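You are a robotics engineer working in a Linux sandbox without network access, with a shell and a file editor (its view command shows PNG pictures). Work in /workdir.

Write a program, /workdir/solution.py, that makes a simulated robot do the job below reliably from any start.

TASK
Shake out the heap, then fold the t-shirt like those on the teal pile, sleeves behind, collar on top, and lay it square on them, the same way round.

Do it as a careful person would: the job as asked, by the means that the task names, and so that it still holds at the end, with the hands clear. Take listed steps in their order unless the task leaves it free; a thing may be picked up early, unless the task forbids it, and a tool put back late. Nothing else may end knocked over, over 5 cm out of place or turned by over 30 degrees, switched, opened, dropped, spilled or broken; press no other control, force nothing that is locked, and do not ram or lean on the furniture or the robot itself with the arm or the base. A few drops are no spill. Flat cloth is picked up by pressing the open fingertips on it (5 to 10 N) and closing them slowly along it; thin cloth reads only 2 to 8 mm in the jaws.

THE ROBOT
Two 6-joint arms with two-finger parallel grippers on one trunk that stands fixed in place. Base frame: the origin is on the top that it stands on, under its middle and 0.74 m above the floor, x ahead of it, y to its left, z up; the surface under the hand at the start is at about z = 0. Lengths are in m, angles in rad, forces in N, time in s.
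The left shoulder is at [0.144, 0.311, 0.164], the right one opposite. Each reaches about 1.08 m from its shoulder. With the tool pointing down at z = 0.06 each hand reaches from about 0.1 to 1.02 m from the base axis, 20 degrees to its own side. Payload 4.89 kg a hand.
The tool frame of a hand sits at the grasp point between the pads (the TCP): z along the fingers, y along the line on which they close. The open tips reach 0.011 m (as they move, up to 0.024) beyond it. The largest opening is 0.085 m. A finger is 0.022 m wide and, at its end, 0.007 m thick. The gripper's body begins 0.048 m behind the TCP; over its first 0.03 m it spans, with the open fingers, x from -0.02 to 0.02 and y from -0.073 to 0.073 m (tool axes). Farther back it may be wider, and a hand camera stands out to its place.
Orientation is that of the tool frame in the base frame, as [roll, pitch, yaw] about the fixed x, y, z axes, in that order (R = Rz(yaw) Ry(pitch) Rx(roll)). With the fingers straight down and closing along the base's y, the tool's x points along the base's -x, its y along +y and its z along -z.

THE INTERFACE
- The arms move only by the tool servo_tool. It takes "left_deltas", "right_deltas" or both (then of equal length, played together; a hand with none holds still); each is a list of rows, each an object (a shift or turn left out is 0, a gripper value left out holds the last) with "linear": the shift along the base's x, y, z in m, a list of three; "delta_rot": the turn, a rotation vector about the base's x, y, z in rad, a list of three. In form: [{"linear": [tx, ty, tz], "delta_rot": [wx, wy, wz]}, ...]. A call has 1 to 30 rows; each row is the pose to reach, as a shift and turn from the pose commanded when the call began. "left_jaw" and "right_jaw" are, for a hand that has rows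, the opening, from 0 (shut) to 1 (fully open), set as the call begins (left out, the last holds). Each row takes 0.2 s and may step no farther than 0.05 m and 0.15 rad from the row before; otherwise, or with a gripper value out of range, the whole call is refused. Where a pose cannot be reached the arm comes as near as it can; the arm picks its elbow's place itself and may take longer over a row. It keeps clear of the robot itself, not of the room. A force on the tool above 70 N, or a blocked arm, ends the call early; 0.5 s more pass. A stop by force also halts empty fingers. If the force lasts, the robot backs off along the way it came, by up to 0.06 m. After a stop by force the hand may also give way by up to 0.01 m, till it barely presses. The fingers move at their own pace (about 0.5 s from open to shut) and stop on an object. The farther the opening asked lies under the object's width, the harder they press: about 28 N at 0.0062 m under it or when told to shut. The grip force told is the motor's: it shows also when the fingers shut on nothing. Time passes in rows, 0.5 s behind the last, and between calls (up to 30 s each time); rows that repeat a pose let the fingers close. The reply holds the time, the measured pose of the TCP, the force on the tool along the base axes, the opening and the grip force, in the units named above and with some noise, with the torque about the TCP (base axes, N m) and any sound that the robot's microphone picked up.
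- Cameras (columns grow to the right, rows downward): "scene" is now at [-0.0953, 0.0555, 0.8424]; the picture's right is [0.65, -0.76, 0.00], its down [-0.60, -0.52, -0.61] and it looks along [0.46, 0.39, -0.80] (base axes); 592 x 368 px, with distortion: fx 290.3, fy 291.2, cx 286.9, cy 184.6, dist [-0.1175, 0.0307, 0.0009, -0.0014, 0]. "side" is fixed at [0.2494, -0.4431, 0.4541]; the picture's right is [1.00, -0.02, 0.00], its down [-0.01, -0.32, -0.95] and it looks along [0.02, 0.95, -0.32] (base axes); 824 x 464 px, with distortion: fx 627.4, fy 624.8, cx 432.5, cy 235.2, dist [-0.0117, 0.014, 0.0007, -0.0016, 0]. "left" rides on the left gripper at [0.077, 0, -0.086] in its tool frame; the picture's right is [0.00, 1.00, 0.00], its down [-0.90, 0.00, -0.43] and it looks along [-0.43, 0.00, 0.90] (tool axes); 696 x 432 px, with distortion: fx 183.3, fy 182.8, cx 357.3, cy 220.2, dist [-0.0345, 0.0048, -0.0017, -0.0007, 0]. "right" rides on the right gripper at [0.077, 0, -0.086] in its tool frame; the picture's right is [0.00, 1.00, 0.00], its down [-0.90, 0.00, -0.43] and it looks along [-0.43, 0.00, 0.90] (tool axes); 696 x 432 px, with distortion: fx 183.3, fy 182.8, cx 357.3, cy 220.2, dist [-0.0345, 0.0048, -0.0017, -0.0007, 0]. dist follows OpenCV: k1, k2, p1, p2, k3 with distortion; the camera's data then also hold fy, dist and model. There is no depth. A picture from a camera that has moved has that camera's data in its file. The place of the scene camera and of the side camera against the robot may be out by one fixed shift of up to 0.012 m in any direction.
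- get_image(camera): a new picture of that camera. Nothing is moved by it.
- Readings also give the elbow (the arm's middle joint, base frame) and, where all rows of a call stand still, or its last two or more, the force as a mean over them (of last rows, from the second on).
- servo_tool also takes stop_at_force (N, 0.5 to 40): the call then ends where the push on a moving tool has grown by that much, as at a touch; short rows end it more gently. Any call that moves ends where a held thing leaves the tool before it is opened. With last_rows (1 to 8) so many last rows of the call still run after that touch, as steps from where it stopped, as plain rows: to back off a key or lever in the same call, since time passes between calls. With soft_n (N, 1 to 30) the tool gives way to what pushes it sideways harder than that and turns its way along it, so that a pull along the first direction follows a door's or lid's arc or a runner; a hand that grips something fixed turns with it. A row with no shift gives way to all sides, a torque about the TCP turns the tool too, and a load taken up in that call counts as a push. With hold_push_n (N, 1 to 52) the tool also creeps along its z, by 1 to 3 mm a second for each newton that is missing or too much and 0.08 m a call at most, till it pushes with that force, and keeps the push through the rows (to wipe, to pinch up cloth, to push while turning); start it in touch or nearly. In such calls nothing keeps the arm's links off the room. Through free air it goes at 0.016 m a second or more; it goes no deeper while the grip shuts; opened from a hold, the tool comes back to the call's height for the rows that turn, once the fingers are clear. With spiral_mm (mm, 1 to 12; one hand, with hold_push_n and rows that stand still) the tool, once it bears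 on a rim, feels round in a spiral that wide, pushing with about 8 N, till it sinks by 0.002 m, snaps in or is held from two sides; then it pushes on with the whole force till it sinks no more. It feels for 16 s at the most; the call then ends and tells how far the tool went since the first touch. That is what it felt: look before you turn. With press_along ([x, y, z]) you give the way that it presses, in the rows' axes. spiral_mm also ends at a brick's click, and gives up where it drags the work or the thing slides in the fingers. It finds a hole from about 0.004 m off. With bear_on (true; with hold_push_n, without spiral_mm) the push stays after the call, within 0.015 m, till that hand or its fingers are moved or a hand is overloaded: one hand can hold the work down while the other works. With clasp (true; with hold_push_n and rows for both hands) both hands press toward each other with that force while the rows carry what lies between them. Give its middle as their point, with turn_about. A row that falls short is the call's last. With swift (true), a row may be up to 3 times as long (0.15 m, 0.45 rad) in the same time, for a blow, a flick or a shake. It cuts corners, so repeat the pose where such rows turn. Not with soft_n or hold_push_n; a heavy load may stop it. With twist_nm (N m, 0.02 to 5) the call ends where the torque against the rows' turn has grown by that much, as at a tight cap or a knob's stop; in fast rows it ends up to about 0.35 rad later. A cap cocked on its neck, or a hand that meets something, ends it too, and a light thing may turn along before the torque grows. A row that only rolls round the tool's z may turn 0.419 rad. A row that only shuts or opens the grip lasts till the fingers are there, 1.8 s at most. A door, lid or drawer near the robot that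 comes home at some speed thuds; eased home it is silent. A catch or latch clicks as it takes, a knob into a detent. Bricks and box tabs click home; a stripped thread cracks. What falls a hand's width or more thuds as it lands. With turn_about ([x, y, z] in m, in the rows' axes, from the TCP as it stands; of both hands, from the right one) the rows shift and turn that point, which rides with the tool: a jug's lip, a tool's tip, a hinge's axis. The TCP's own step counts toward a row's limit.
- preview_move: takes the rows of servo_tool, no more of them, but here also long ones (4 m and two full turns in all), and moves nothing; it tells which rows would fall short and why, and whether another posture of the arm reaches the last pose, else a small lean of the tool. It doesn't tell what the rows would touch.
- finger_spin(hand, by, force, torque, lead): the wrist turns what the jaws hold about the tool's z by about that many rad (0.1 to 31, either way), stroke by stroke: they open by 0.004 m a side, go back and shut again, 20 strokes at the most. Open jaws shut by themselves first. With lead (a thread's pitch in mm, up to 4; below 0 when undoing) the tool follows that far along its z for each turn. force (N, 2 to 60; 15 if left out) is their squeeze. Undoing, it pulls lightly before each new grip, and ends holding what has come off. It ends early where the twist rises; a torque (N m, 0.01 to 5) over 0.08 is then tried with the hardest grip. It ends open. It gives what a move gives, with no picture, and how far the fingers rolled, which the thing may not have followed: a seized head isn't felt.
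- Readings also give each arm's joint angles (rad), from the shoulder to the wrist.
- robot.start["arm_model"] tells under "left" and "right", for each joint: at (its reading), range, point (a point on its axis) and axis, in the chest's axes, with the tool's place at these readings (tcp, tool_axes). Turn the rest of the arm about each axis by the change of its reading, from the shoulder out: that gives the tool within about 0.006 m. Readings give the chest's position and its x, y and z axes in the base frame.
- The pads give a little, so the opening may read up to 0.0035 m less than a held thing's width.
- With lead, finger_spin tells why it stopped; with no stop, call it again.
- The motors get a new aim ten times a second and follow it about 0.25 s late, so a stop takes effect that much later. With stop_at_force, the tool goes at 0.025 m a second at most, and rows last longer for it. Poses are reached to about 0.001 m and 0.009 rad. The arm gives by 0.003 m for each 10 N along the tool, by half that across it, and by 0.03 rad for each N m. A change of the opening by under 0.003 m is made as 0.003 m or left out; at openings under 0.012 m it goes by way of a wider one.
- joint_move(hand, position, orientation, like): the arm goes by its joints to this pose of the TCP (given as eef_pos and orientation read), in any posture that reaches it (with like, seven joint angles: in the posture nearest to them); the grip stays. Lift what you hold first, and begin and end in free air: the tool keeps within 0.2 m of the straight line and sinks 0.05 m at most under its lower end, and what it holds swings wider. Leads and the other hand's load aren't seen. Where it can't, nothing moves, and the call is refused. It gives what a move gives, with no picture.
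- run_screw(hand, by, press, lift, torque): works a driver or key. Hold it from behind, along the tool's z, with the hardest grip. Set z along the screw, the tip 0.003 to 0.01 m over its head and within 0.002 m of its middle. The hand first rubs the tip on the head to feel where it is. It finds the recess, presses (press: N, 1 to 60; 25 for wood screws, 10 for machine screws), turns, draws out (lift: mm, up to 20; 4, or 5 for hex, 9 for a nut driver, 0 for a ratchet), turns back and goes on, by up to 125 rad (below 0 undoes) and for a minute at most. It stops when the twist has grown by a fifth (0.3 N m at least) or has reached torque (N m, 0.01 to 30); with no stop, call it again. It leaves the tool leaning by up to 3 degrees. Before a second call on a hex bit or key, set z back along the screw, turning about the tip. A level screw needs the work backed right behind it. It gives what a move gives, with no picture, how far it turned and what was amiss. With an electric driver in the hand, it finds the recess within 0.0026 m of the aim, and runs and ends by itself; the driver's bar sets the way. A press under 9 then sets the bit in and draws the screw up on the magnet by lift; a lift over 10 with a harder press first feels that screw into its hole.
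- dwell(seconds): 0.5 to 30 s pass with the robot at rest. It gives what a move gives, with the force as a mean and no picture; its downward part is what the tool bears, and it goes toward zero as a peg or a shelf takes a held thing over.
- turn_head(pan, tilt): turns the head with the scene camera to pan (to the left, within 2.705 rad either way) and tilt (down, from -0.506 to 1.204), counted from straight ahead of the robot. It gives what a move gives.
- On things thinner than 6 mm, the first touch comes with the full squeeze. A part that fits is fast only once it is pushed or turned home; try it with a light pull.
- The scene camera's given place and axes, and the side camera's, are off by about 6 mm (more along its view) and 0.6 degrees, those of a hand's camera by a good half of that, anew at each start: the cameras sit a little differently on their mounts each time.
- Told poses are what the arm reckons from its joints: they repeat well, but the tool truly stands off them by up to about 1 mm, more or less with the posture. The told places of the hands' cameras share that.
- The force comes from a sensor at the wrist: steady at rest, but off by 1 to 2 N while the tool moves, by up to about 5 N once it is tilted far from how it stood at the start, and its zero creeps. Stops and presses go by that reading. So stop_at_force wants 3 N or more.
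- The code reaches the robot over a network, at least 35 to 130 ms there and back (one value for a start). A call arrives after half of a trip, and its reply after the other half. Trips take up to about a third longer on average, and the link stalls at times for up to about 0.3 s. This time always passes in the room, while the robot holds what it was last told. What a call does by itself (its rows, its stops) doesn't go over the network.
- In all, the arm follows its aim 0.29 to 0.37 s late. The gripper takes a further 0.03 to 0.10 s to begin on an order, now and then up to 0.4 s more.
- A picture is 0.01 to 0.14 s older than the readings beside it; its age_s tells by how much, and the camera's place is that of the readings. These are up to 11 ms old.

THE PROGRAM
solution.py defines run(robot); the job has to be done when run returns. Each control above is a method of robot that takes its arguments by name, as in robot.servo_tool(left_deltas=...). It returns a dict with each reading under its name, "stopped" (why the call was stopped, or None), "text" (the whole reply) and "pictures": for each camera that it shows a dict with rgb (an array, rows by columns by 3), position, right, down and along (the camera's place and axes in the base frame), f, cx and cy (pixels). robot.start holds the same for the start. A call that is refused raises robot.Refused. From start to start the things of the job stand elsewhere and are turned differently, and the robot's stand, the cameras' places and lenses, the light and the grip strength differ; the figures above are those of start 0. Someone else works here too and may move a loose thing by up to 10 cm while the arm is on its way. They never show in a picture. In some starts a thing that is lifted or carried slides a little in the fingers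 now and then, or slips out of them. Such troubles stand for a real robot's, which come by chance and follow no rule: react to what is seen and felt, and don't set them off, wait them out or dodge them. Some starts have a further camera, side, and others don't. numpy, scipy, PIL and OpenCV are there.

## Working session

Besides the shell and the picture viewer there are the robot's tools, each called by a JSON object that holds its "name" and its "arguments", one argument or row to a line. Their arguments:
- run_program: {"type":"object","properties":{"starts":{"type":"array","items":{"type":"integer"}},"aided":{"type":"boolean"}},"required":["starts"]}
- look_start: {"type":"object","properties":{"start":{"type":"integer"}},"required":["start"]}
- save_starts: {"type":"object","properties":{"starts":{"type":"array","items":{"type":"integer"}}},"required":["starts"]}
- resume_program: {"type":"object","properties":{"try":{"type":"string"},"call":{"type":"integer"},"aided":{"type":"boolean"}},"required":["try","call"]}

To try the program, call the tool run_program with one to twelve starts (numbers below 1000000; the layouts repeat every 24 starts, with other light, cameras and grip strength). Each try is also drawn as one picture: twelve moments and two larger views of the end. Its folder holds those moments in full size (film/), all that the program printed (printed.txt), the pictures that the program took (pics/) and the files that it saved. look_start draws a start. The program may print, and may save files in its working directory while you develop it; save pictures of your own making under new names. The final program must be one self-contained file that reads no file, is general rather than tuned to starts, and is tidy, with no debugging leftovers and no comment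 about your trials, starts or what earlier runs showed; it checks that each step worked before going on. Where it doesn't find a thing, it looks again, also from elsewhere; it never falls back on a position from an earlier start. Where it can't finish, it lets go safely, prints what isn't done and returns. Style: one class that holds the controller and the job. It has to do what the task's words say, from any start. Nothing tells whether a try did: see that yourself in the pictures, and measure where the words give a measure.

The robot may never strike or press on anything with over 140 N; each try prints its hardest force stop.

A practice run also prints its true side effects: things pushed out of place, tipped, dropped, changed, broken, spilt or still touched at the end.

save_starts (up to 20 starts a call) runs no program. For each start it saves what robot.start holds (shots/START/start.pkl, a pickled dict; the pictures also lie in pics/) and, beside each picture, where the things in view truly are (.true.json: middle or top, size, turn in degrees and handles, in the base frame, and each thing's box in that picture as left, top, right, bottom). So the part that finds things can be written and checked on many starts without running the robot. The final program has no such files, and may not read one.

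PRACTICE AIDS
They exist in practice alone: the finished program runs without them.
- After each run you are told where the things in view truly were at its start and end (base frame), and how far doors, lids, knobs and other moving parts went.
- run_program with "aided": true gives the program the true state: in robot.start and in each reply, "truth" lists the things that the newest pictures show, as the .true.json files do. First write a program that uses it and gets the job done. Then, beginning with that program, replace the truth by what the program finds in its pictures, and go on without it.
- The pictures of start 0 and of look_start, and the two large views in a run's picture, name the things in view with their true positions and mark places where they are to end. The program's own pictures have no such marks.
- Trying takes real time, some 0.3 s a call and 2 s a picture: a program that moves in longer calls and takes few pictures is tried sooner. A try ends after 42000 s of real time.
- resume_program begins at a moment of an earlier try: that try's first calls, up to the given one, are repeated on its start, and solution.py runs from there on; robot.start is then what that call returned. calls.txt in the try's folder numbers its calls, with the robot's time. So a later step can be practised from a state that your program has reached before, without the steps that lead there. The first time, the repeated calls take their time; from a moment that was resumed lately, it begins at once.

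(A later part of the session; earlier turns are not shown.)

View /workdir/view/a.png

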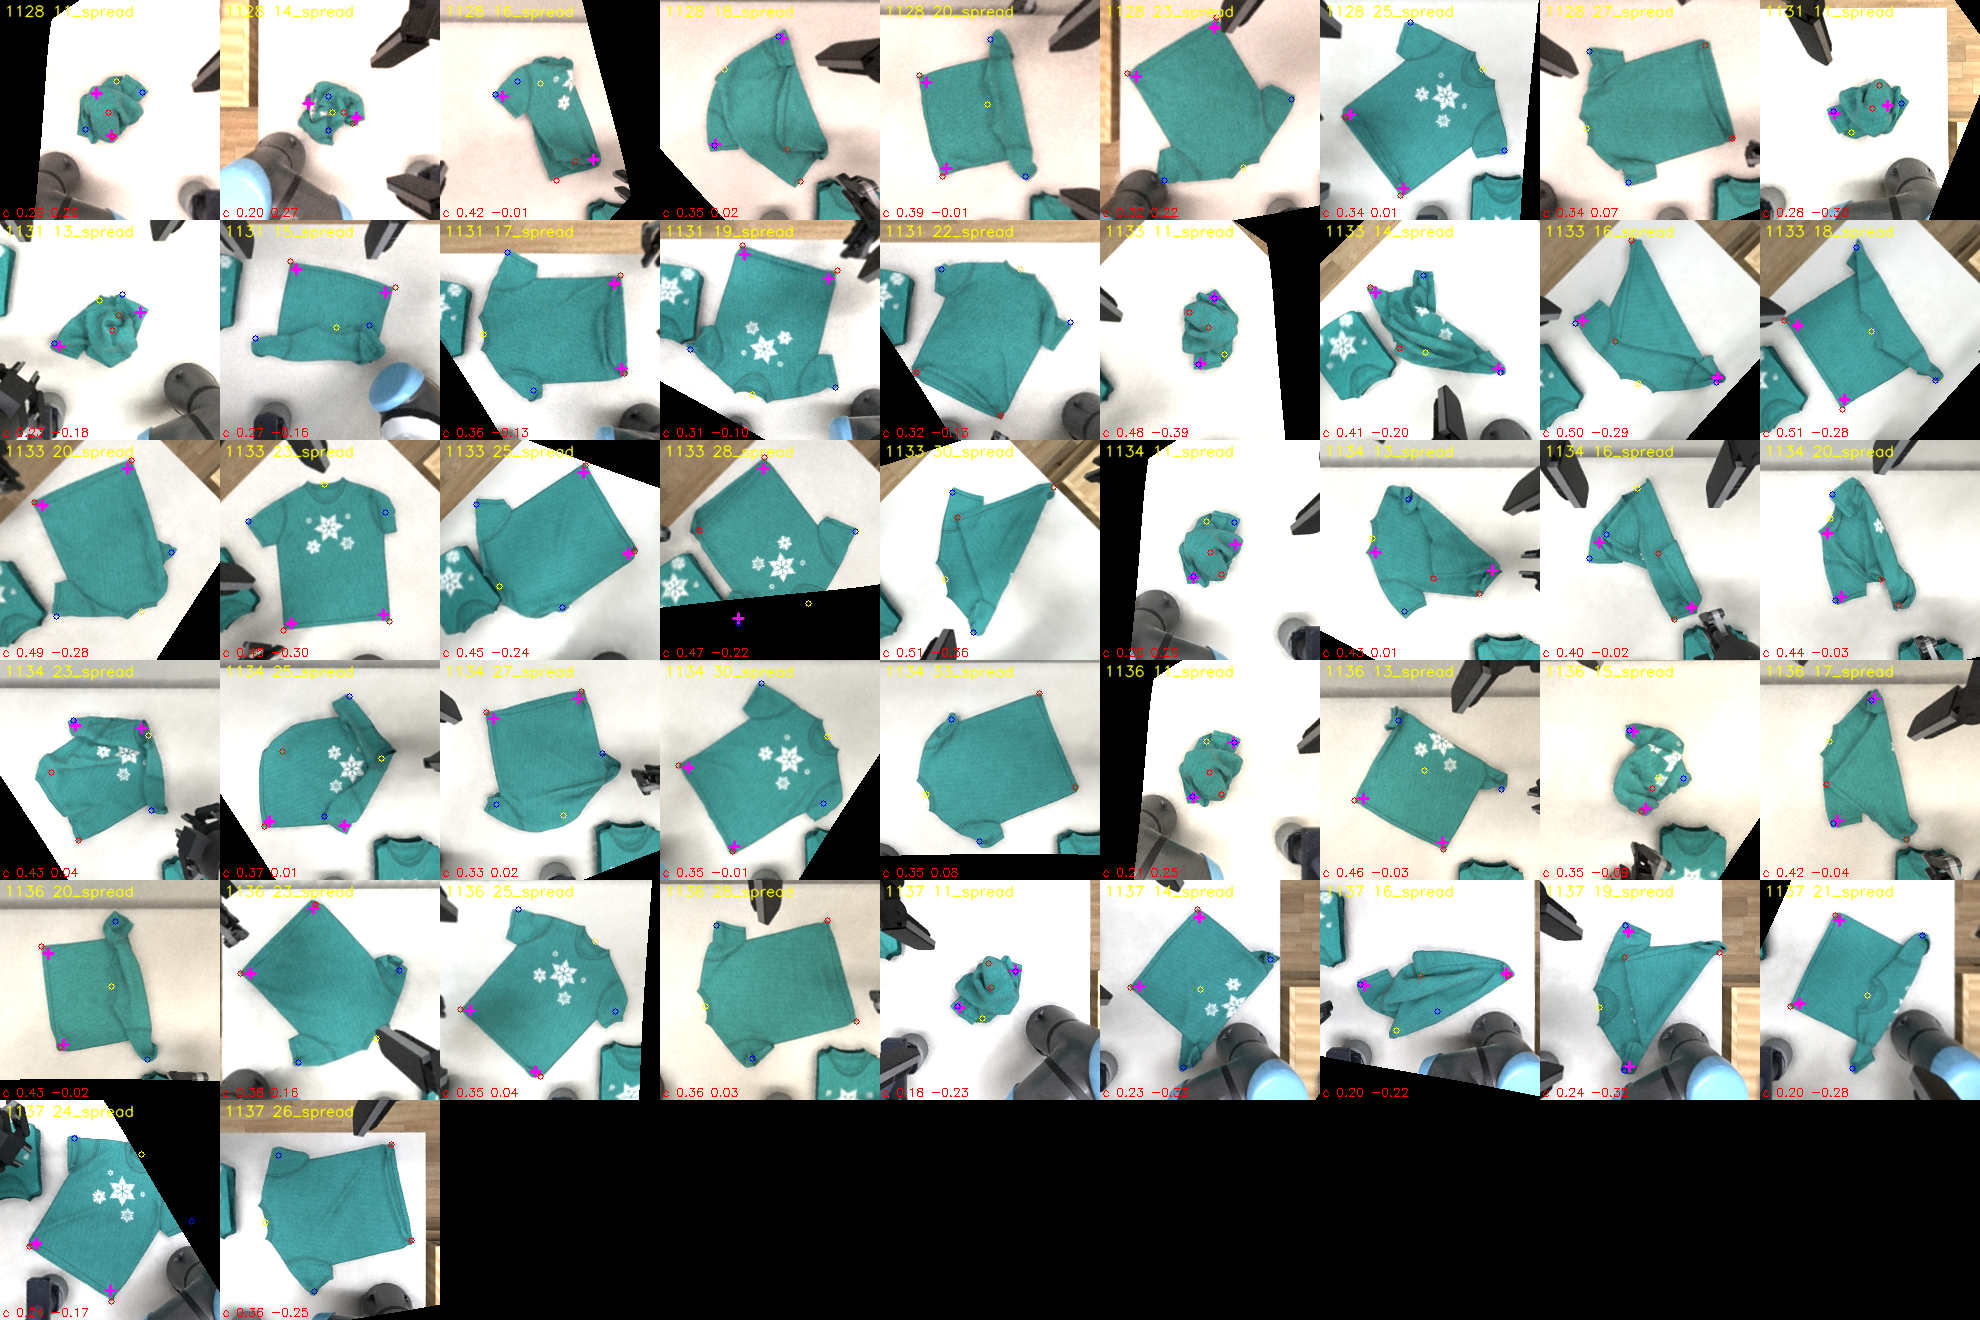

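View /workdir/view/b.png

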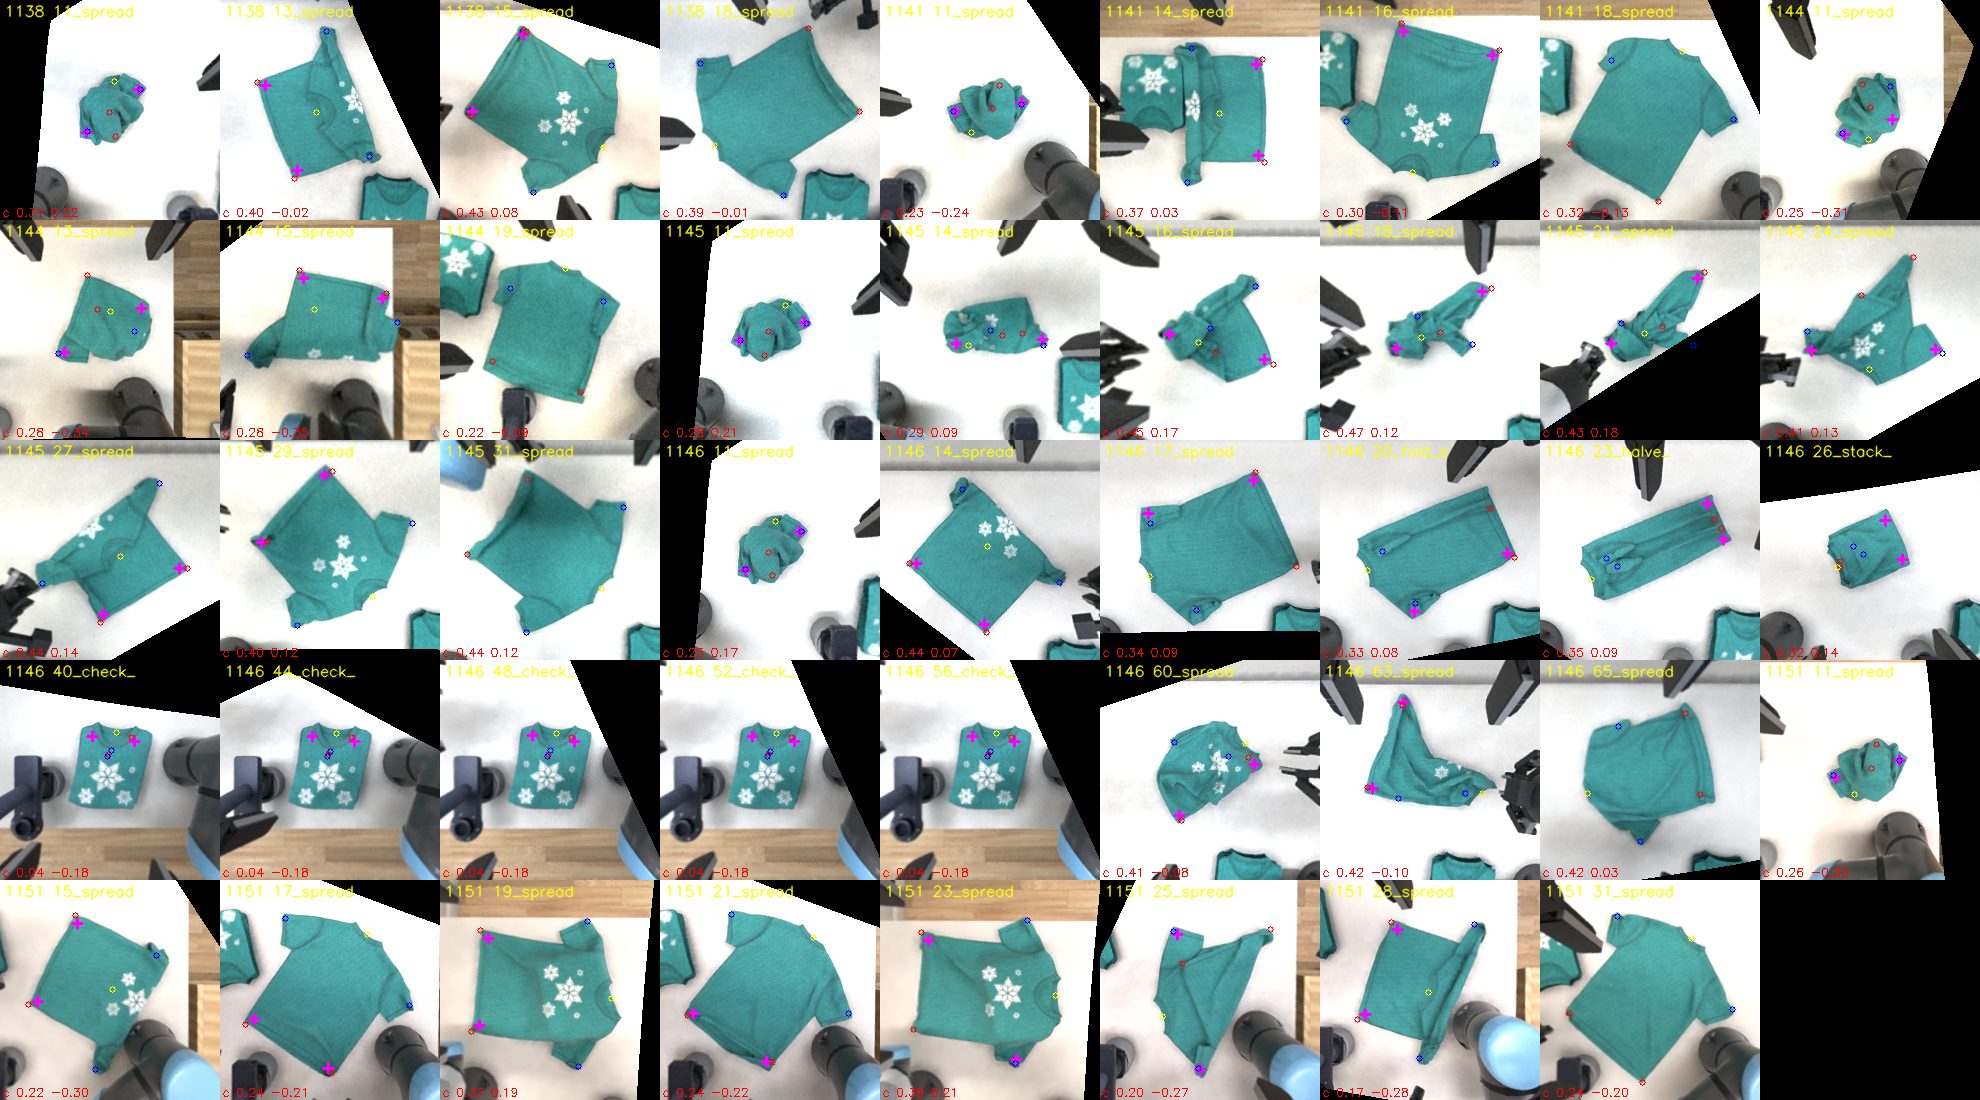

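```bash
cd /workdir && wc -l src/*.py && cat src/a_model.py src/e_job.py
```

```text
  193 src/a_model.py
  373 src/b_see.py
  228 src/c_move.py
  265 src/d_plan.py
  249 src/e_job.py
  106 src/z_dev.py
    8 src/zz_var.py
 1422 total
"""Shakes out a t-shirt, folds it like those on the pile and lays it square on them."""
from contextlib import suppress
from functools import partial

import cv2
import numpy as np
from scipy import ndimage, optimize, stats
from scipy.spatial.distance import cdist
from scipy.spatial.transform import Rotation

HANDS = ("left", "right")
OTHER = {"left": "right", "right": "left"}
SIDE = {"left": 1.0, "right": -1.0}
SHOULDER = np.array([0.06, 0.42, 0.164])    # where the left arm's first two axes meet
HOME = {hand: np.array([0.42, 0.45 * SIDE[hand], 0.4, 0, 0, 0]) for hand in HANDS}
TIP = 0.024                                 # from the TCP to the shut fingertips
HOVER = np.array([0, 0, 0.085, 0, 0, 0])    # from a pinch to the pose that it is approached from
CELL = 0.002                                # grid of the plan views
WIDTH = 0.315                               # the shirt's body lying flat
PRINTED = 0.0007                            # area of print that tells the shirt's front from its back
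PACKET = 0.03                               # thickness of the folded shirt
INSET = 0.019                               # from an edge of the cloth to its pinch
TOUCH = -0.002                              # height of the tips' pose where open fingers bear on cloth
FOOTINGS = (((0.06, 0.42), 0.075), ((0.06, -0.42), 0.075), ((0.0, 0.0), 0.06))  # the robot on the table
BEND = np.array([0.012, 0.005])             # cloth that a side fold takes up at the sleeve and at the hem
NARROWER = np.array([0.003, 0.027])         # than the pile there: folds spring open, and the hem must lie hidden
DRAG = 0.017                                # about how far shutting fingers draw the shirt toward them
SKEW = 0.025                                # turn of a laid packet toward the side that was folded first
SWERVE = 0.08                               # turn of a held packet for each rad that one hand leans ahead of the other

# Half of the flat shirt's outline, as (distance from the collar, distance from the centre line).
PATTERN = np.array([(0.008, 0), (0, 0.047), (0.115, 0.255), (0.185, 0.205), (0.175, 0.157), (0.44, 0.157), (0.44, 0)])

# How the shirt hangs from two hands, as (distance between them when it is taut, length that hangs down).
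BY_CUFFS, BY_HEM, BY_SHOULDERS = (0.39, 0.34), (0.27, 0.44), (0.11, 0.44)

# Ways up and down for hanging cloth, as (distance along the way, height).
LIFT_BY_HEM = ((0, TOUCH), (0.05, 0.16), (0.11, 0.33), (0.15, 0.49))
LIFT_BY_FOLD = ((0, TOUCH), (0.035, 0.08), (0.1, 0.16), (0.17, 0.245), (0.18, 0.32))
LAY_BY_HEM = ((-0.47, 0.49), (-0.47, 0.43), (-0.33, 0.27), (-0.235, 0.185), (-0.14, 0.10), (-0.04, 0.03), (0, 0.012))
LAY_BY_FOLD = ((-0.223, 0.28), (-0.218, 0.215), (-0.166, 0.158), (-0.1, 0.099), (-0.042, 0.061), (0, 0.04))

# Spots of the print on a folded shirt, from its middle toward the collar and to the left.
PRINT_SPOTS = np.array([(-0.03, 0), (-0.075, 0.045), (-0.075, -0.045), (-0.01, 0.045), (-0.01, -0.045)])


class ShirtFolder:
    """A hand's pose is [x, y, z, yaw, lean_x, lean_y]: the place of its fingertips, its turn
    about the vertical, and the direction and angle in which the wrist leans over."""

    def __init__(self, robot):
        self.robot = robot
        self.state = robot.start
        self.table = None
        self.pile = None
        self.mounts = {}
        self.place = None       # where the shirt is folded, as (middle, heading of its hem)
        self.shirt = None       # where it should lie now, in the same form
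        self.paths = None       # of the hands, while they hold cloth
        self.held = []          # where they last let go of it

    # ---------------------------------------------------------------- geometry

    @staticmethod
    def unit(angle):
        return np.stack([np.cos(angle), np.sin(angle)], -1)

    @staticmethod
    def angle(vector):
        return np.arctan2(vector[..., 1], vector[..., 0])

    @staticmethod
    def wrap(angle):
        return (angle + np.pi) % (2 * np.pi) - np.pi

    def axes(self, heading):
        """Rows: the direction of a heading and the direction to its left."""
        return np.stack([self.unit(heading), self.unit(heading + np.pi / 2)], -2)

    @staticmethod
    def to_segment(points, a, b):
        a, d = np.asarray(a, float), np.subtract(b, a)
        t = np.clip(((points - a) * d).sum(-1) / (d * d).sum(-1), 0, 1)
        return np.linalg.norm(points - a - t[..., None] * d, axis=-1)

    def to_box(self, points, box):
        """Distance in plan from a box (centre, heading, size); negative inside."""
        d = np.abs((points[..., :2] - box["centre"]) @ self.axes(box["heading"]).T) - box["size"] / 2
        return np.linalg.norm(np.maximum(d, 0), axis=-1) + np.minimum(d.max(-1), 0)

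    # ---------------------------------------------------------------- model of the robot

    @staticmethod
    def frame(poses):
        """TCP and tool axes (as columns) of poses."""
        flat = poses.reshape(-1, 6)
        c, s, o = np.cos(flat[:, 3]), np.sin(flat[:, 3]), np.zeros(len(flat))
        upright = np.stack([-c, -s, o, -s, c, o, o, o, o - 1], -1).reshape(-1, 3, 3)
        lean = Rotation.from_rotvec(np.stack([-flat[:, 5], flat[:, 4], o], -1)).as_matrix()
        rot = (lean @ upright).reshape(poses.shape[:-1] + (3, 3))
        return poses[..., :3] - TIP * rot[..., 2], rot

    def pose(self, hand):
        rot = Rotation.from_euler("xyz", self.state[hand + "_orientation"]).as_matrix()
        up = -rot[:, 2]
        lean = up[:2] / np.sinc(np.arccos(min(up[2], 1.0)) / np.pi)
        upright = Rotation.from_rotvec([lean[1], -lean[0], 0]).as_matrix() @ rot
        joints = self.state[hand + "_joint angles"]
        near = SIDE[hand] * (joints[-1] - joints[0])
        yaw = near + self.wrap(self.angle(-upright[:2, 0]) - near)
        return np.r_[self.state[hand + "_eef_pos"] + TIP * rot[:, 2], yaw, lean]

    RADII = np.array([0.062] * 2 + [0.05] * 4 + [0.062] * 3 + [0.042] * 4 + [0.045] * 8
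                     + [0.032, 0.032, 0.028, 0.028, 0.025, 0.02, 0.02], "f4")

    def arm(self, hand, poses):
        """Joint angles, the wrist's distance from the base axis, and spheres that fill the arm:
        0-1 shoulder, 2-5 upper arm, 6-8 elbow, 9-12 forearm, 13-16 wrist, 17-27 hand."""
        mirror = np.array([1, SIDE[hand], 1])
        tcp, rot = self.frame(poses)
        tcp, x, y, z = tcp * mirror, rot[..., 0] * mirror, rot[..., 1] * mirror * SIDE[hand], rot[..., 2] * mirror
        wrist = tcp - 0.242 * z
        radius = np.linalg.norm((wrist - SHOULDER)[..., :2], axis=-1)
        azimuth = self.angle(wrist - SHOULDER) + np.arcsin(np.minimum(0.134 / radius, 1))
        u = np.stack([np.cos(azimuth), np.sin(azimuth), 0 * azimuth], -1)
        v = np.stack([-u[..., 1], u[..., 0], u[..., 2]], -1)
        a = np.cross(z, v)
        a /= np.maximum(np.linalg.norm(a, axis=-1, keepdims=True), 1e-6)
        joint = wrist - 0.1 * a
        out, rise = ((joint - SHOULDER) * u).sum(-1), joint[..., 2] - SHOULDER[2]
        stretch = np.hypot(out, rise)
        q3 = np.arccos(np.clip((stretch ** 2 - 0.425 ** 2 - 0.392 ** 2) / (2 * 0.425 * 0.392), -1, 1))
        q2 = np.arctan2(out, rise) - np.arctan2(0.392 * np.sin(q3), 0.425 + 0.392 * np.cos(q3))
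        q5 = np.arccos(np.clip((z * v).sum(-1), -1, 1))
        near = SIDE[hand] * poses[..., 3] - azimuth
        q6 = near + self.wrap(np.arctan2(-(a * y).sum(-1), -(a * x).sum(-1)) - near)
        upper = 0.425 * (np.sin(q2)[..., None] * u + np.cos(q2)[..., None] * [0, 0, 1])
        elbow, knuckle = SHOULDER + upper, joint + 0.134 * v
        spheres = [SHOULDER - k * v for k in (0.08, 0.145)]
        spheres += [SHOULDER + k * upper - 0.138 * v for k in (0.2, 0.4, 0.6, 0.8)]
        spheres += [elbow - k * v for k in (0.145, 0.08, 0.02)]
        spheres += [elbow + k * (knuckle - elbow) - 0.007 * v for k in (0.2, 0.4, 0.6, 0.8)]
        spheres += [knuckle - k * v for k in (-0.01, 0.06)] + [joint + k * a for k in (-0.015, 0.045)]
        spheres += [tcp - k * z for k in (0.255, 0.2, 0.15, 0.105)]
        spheres += [tcp - 0.07 * z + k * y for k in (-0.035, 0.035)]
        spheres += [tcp - 0.097 * z + 0.078 * x + k * y for k in (-0.012, 0.012)] + [tcp - 0.1 * z - 0.05 * x]
        spheres += [tcp - 0.025 * z + k * y for k in (-0.04, 0.04)]
        joints = {"q1": -azimuth, "q2": q2, "q3": q3, "q5": q5, "q6": q6, "radius": radius, "stretch": stretch}
        return joints, np.stack(spheres, -2) * mirror

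    def gap(self, first, a, second, b):
        """Least gap between the spheres a of one set and the spheres b of another."""
        p, q = first[..., a, :], second[..., b, :]
        square = (p * p).sum(-1)[..., :, None] + (q * q).sum(-1)[..., None, :] - 2 * p @ np.swapaxes(q, -1, -2)
        return (np.sqrt(np.maximum(square, 0)) - self.RADII[a, None] - self.RADII[b]).min((-1, -2))

    def slack(self, hand, poses):
        """How far poses keep from the arm's limits, the robot's body and the room; and the spheres."""
        q, s = self.arm(hand, poses)
        r, part = self.RADII, np.s_
        limits = [0.2 * (2.9 - abs(q["q1"])), 0.2 * (q["q2"] + 1.55), 0.2 * (2.76 - q["q3"]),
                  0.1 * (1.3 - abs(q["q5"] - np.pi / 2)), 0.2 * (3.0 - abs(q["q6"])),
                  q["radius"] - 0.16, 0.812 - q["stretch"],
                  *((self.to_segment(s[..., 13:, :], [0.06, y, 0], [0.06, y, 0.17]) - r[13:]).min(-1) - 0.105 for y in (0.42, -0.42)),
                  self.gap(s, part[17:], s, part[:2]) - 0.025, self.gap(s, part[17:], s, part[2:6]) - 0.07,
                  self.gap(s, part[13:17], s, part[:6]) - 0.034,
                  (self.to_segment(s, [0.008, 0, 0], [-0.17, 0, 0.83]) - r).min(-1) - 0.035,
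                  (self.to_segment(s[..., 13:, :], [-0.03, 0, 0.06], [0.03, 0, 0.06]) - r[13:]).min(-1) - 0.045,
                  (s[..., 9:26, 2] - r[9:26]).min(-1) + 0.003]
        hanging = s[..., :9, :] - poses[..., None, :3]
        hanging[..., 2] = np.maximum(hanging[..., 2], 0)
        limits.append((np.linalg.norm(hanging, axis=-1) - r[:9]).min(-1) - 0.03)
        if self.table:
            for normal, offset, wall in self.table:
                beyond = s[..., :2] @ normal + r - offset
                room = -2 * (0.028 + beyond) if wall else np.maximum(0.18 - beyond, s[..., 2] - r - 0.33)
                limits.append(room[..., 6:].min(-1))
        if self.pile:
            over = s[..., 13:26, 2] - self.pile["top"]
            beside = np.maximum(self.to_box(s[..., 13:26, :], self.pile), 0)
            limits.append((np.hypot(beside, np.maximum(over, 0)) - r[13:26]).min(-1) - 0.005)
            limits.append(np.maximum(self.to_box(poses, self.pile) - 0.04, 5 * (poses[..., 2] - self.pile["top"]) + 0.04))
        return np.min(limits, 0), s

    def apart(self, first, second):
        """The same for the two arms against each other."""
        return np.min([self.gap(first, np.s_[:21], second, np.s_[:]) - 0.034, self.gap(first, np.s_[21:], second, np.s_[:21]) - 0.034,
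                       2 * self.gap(first, np.s_[21:], second, np.s_[21:]) - 0.016], 0)

    @staticmethod
    def strain(slack):
        """Cost of a slack: small in the last 2.5 cm, steep beyond the limit."""
        return 0.5 * np.clip(1 - slack / 0.025, 0, 1) ** 2 + np.where(slack < 0, 3 - 400 * slack, 0)

    # ---------------------------------------------------------------- the job

    def look_round(self):
        """Pictures of the whole table from the head, with the arms out of the way."""
        self.travel(HOME)
        pictures = []
        for pan in np.array([0.9, 0, -0.9]) * np.copysign(1, self.state["head pan, tilt"][0]):
            self.call("turn_head", pan=float(pan), tilt=1.1)
            pictures.append(self.picture("scene"))
        self.call("turn_head", pan=0.0, tilt=1.05)
        return pictures

    def survey(self):
        """Finds the table, the pile and the heap, and chooses where to fold."""
        for hand in HANDS:
            self.face_forward(hand)
        pictures = self.look_round()
        self.table = self.find_table(pictures)
        things = self.find_things(pictures + [self.picture(hand) for hand in HANDS])
        if len(things) < 2:
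            raise RuntimeError("the heap and the pile were not both found")
        self.calibrate(things[0])
        self.shirt, self.place = (things[1], self.pile["heading"] + np.pi), self.folding_place()

    def find_pile(self, centre):
        """Measures the pile from above, unless its print shows that it has not moved; gives the hand that saw it."""
        for height in (0.36, 0.46, 0.54):
            hand = self.look(centre, centre + self.ring((0.08, 0.42 * height), 16), height)
            picture, top = self.picture(hand), self.pile["top"] if self.pile else 0.04
            pile = self.pile if self.pile and self.shows_print(picture, top, 0.005) else self.measure_pile(picture, centre, top)
            if pile:
                self.pile = pile
                return hand
        raise RuntimeError("the pile could not be made out")

    def calibrate(self, centre):
        """Looks at the pile from several sides with both hands, to learn its height and how the cameras sit."""
        for _ in range(2):
            first = self.find_pile(centre)
            centre, views = self.pile["centre"], [(first, self.pile["picture"])]
            for hand, count in ((first, 2), (OTHER[first], 3)):
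                yaws = [self.pose(hand)[3]] if hand == first else []
                for shift in self.ring((0.1,), count)[1:]:
                    self.look(centre + shift, centre + self.ring((0.06, 0.12), 8), 0.36, 0.15, [hand], yaws)
                    yaws.append(self.pose(hand)[3])
                    views.append((hand, self.picture(hand)))
            fit = self.fit_mounts(views)
            if fit:
                self.mounts, top = fit
                self.pile = self.measure_pile(self.remount(views[0][1], self.mounts[first]), centre, top) or self.pile
                return

    def see_shirt(self, size, height, z=0.004):
        """Looks down on the shirt, expected within a box of that size; again where a part is out of sight."""
        spots = np.array([(a, b) for a in np.linspace(-0.5, 0.5, 5) for b in np.linspace(-0.5, 0.5, 5) if abs(a * b) < 0.2])
        centre, pictures = self.shirt[0], []
        spots = spots * size @ self.axes(self.shirt[1])
        for attempt in range(3):
            pictures.append(self.picture(self.look(centre, centre + spots, height + 0.03 * attempt, 0.15)))
            shape = self.outline(pictures, centre, z)
            if not shape:
                things = [thing for thing in self.find_things(self.look_round()) if self.to_box(thing, self.pile) > 0]
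                centre = things[0] if things else self.pile["centre"]
            elif len(shape["cut"]) > 20 and attempt < 2:
                centre = shape["points"].mean(0)
                spots = (shape["cut"][::len(shape["cut"]) // 6, None] + self.ring((0.035,), 4)).reshape(-1, 2) - centre
            else:
                return shape
        raise RuntimeError("the shirt was not found")

    def take(self, plan, shape):
        """Pinches the cloth as a plan begins; gives the head's picture from just before."""
        cost, paths = plan
        if cost > 80:
            raise RuntimeError("the cloth lies out of the hands' reach")
        middle = shape["points"].mean(0)
        self.travel({hand: path[0] for hand, path in paths.items()}, dict.fromkeys(HANDS, 0.7))
        self.paths, before = paths, self.picture("scene")
        self.pinch({hand: path[1] for hand, path in paths.items()},
                   {hand: self.unit(self.angle(middle - path[1, :2])) for hand, path in paths.items()})
        return before

    def shake_out(self, shape, corners, hang, level=0.0):
        """Takes the shirt by two corners, shakes it open and lays it down with its free end trailing."""
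        corners = sorted(corners, key=lambda corner: corner[0] @ self.unit(self.shirt[1] + np.pi / 2))
        plan = partial(self.plan_shake, corners, level, hang)
        place = self.staging_place(plan, hang[1] / 2, hang[1] / 2 - 0.03, self.angle(corners[0][0] - corners[1][0]) + np.pi / 2, self.place[1])
        self.take(plan(place), shape)
        self.carry(2, -7)
        self.shirt = place
        self.draw_taut(-8)
        jerk = np.r_[-0.04 * self.unit(place[1]), -0.06, 0, 0, 0]
        self.play({hand: [path[-7] + k * jerk for k in (1, 1, 0, 0) * 3 + (0, 0)] for hand, path in self.paths.items()},
                  step=0.1, swift=True)
        self.carry(-6, -2)
        self.release()

    def turn_over(self, shape, outward):
        """Takes the shirt by its hem and lays it flat on its other face: at the folding place, if that is its front."""
        for _ in range(2):
            points = np.array([self.outermost(shape, outward + sign * np.pi / 4) for sign in (1, -1)])
            outward = self.angle(points[0] - points[1]) - np.pi / 2
        plan, place, front = partial(self.plan_hem, points, outward), self.place, shape["print"] > PRINTED
        if not front or plan(place)[0] > 20:
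            place = self.staging_place(plan, 0.21, 0.24, outward + np.pi, self.place[1] + np.pi * front)
        self.take(plan(place), shape)
        self.carry(2, -2)
        self.shirt = place
        self.release()

    def lies_ready(self, shape, heading):
        """Whether the shirt lies on its front at the folding place, its trunk flat and both sleeves out."""
        astray = np.linalg.norm(shape["points"].mean(0) - self.place[0]) + 0.3 * abs(self.wrap(heading - self.place[1]))
        if astray > 0.2 or shape["print"] > PRINTED or shape["area"] < 0.11:
            return False
        middle, heading, length = self.centre_line(shape, heading)
        amiss, sleeve = self.flatness(shape, middle - length / 2 * self.unit(heading), heading)
        return amiss < 0.003 and sleeve > 0.18

    def spread_out(self):
        """Shakes and turns the shirt until it lies ready to be folded; gives its outline."""
        turns = 0
        for _ in range(14):
            shape = self.see_shirt(*(((0.5, 0.54), 0.49) if self.held else ((0.32, 0.32), 0.42)))
            heading, likeness = self.find_hem(shape, self.shirt[1])
            hem = likeness > (0.905 if shape["area"] > 0.105 else 0.945)
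            if hem and self.lies_ready(shape, heading):
                self.shirt = self.centre_line(shape, heading)[:2]
                return shape
            turns = turns + 1 if hem and turns < 4 else 0
            if turns:
                self.turn_over(shape, heading)
            else:
                self.shake_out(shape, *self.find_grips(shape))
        raise RuntimeError("the shirt could not be laid flat")

    def fold_side(self, sign):
        """Folds a side with its sleeve over the back: the first from the spread shirt, the second in line with the first."""
        shape = self.spread_out() if sign > 0 else self.see_shirt((0.48, 0.5), 0.47)
        (middle, heading), widths = self.shirt, self.pile["size"][1] - NARROWER
        points = np.array([self.outermost(shape, heading + sign * (np.pi / 2 + 0.25), 0.017),
                           self.outermost(shape, heading + sign * np.pi / 4)])
        edge = widths / 2 - 0.002
        if sign < 0:
            self.expect(shape, heading, (0.39, 0.26), (0.47, 0.385), "the first side is not folded in")
            edge = self.fold_edge(shape, middle, heading, (points - middle) @ self.unit(heading))
        before = self.take(self.plan_side(points, middle, heading, sign, DRAG + widths - edge), shape)
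        drift, out = self.drift(before, self.picture("scene"), sign), self.unit(heading + sign * np.pi / 2)
        for path in self.paths.values():
            inward = (path[1, :2] - path[:, :2]) @ out
            more = np.clip(np.polyval(drift, (path[1, :2] - middle) @ self.unit(heading)), -DRAG, DRAG)
            path[:, :2] += np.outer(2 * more * np.minimum(inward / inward[-3], 1), out)
        self.carry(2, -2)
        self.release()

    def expect(self, shape, heading, least, most, trouble):
        """Makes sure that an outline measures as it should along a heading and across it."""
        size = np.ptp(shape["points"] @ self.axes(heading).T, axis=0)
        if (size < least).any() or (size > most).any():
            raise RuntimeError(trouble)

    def halve(self):
        """Folds the hem over onto the shoulders."""
        shape = self.see_shirt((0.5, 0.26), 0.44, 0.008)
        strip, (length, width) = self.fit_box(shape["points"], self.shirt[1], (0.15, 0.9)), self.pile["size"]
        self.expect(shape, strip["heading"], (0.39, width - 0.035), (0.47, width + 0.035), "the sides are not folded in")
        points, ahead = self.find_end(shape, strip), self.unit(strip["heading"])
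        fold = strip["centre"] + (length + 0.031 - strip["size"][0] / 2) * ahead
        self.take(self.plan_halve(points, strip["heading"] + np.pi, 2 * (points[0] - fold) @ ahead), shape)
        self.carry(2, -2)
        self.release()
        self.shirt = fold - length / 2 * ahead, strip["heading"]

    def stack(self):
        """Lays the packet on the pile, collar over collar."""
        self.find_pile(self.pile["centre"])
        shape = self.see_shirt((0.3, 0.26), 0.38, 0.012)
        packet = self.fit_box(shape["points"], self.shirt[1], (0.25, 0.88))
        self.expect(shape, packet["heading"], self.pile["size"] - 0.04, self.pile["size"] + 0.04, "the shirt is not folded to size")
        self.take(self.plan_stack(self.find_end(shape, packet), packet["heading"] + np.pi, np.linspace(-0.05, 0.125, 8)), shape)
        hang = -1 - len(LAY_BY_FOLD)
        self.carry(2, hang)
        self.call("dwell", seconds=0.5)
        self.shirt = self.pile["centre"], self.pile["heading"] + np.pi
        self.carry(hang, -2)
        self.release(0.35)

    def see_top(self):
        """Looks down on the pile with the shirt on it; gives the picture and their outline."""
        centre = self.pile["centre"]
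        picture = self.picture(self.look(centre, centre + self.ring((0.07, 0.13, 0.17), 12), 0.38))
        grid, colours, seen = self.plan_view(picture, centre, 0.3, self.pile["top"] + PACKET / 2)
        blobs = self.blobs(grid, ndimage.binary_opening(self.teal(colours, seen)), 0.02)
        if not blobs:
            raise RuntimeError("the pile could not be made out")
        return picture, self.shape(grid, ndimage.binary_fill_holes(blobs[0]))

    def square_up(self):
        """Smooths the fold down and brushes the collar sideways until it lies over the pile's."""
        self.brush((-0.07, 0), (-0.008, 0))
        for _ in range(3):
            aside = self.aside(*self.see_top())
            if abs(aside) < 0.008:
                return
            self.brush((0.055, aside / 2), (0, -np.copysign(min(abs(aside) + 0.005, 0.024), aside)))

    def check(self):
        """Makes sure that the shirt keeps to the pile's edges and shows its print where the pile did."""
        picture, shape = self.see_top()
        if self.to_box(shape["points"], self.pile).max() > 0.026:
            raise RuntimeError("the shirt sticks out over the pile")
        if not self.shows_print(picture, self.pile["top"] + PACKET, 0.035):
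            raise RuntimeError("the shirt does not lie smooth and square on the pile")

    def take_off(self):
        """Takes the shirt off the pile by its shoulders, if it lies there, and shakes it out."""
        if self.to_box(self.shirt[0], self.pile) < 0:
            picture, shape = self.see_top()
            if not self.outline([picture], self.pile["centre"], 0.004):
                corners = [(point, self.pile["heading"]) for point in self.find_end(shape, self.pile)]
                self.shake_out(shape, corners, BY_SHOULDERS, self.pile["top"] + 0.008)

    def attempt(self, *steps):
        """Takes steps in turn, each a second time if it fails; gives the trouble that remains, if any."""
        for step in steps:
            for last in (False, True):
                try:
                    step()
                    break
                except (RuntimeError, ValueError, IndexError, self.robot.Refused) as trouble:
                    self.let_go()
                    if last:
                        return trouble
        return None

    def do_job(self):
        trouble = self.attempt(self.survey)
        if not trouble:
            for _ in range(4):
                trouble = self.attempt(self.take_off, partial(self.fold_side, 1), partial(self.fold_side, -1),
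                                       self.halve, self.stack, self.square_up, self.check)
                if not trouble:
                    return
        print("The shirt is not neatly folded on the pile:", trouble)


def run(robot):
    ShirtFolder(robot).do_job()
```

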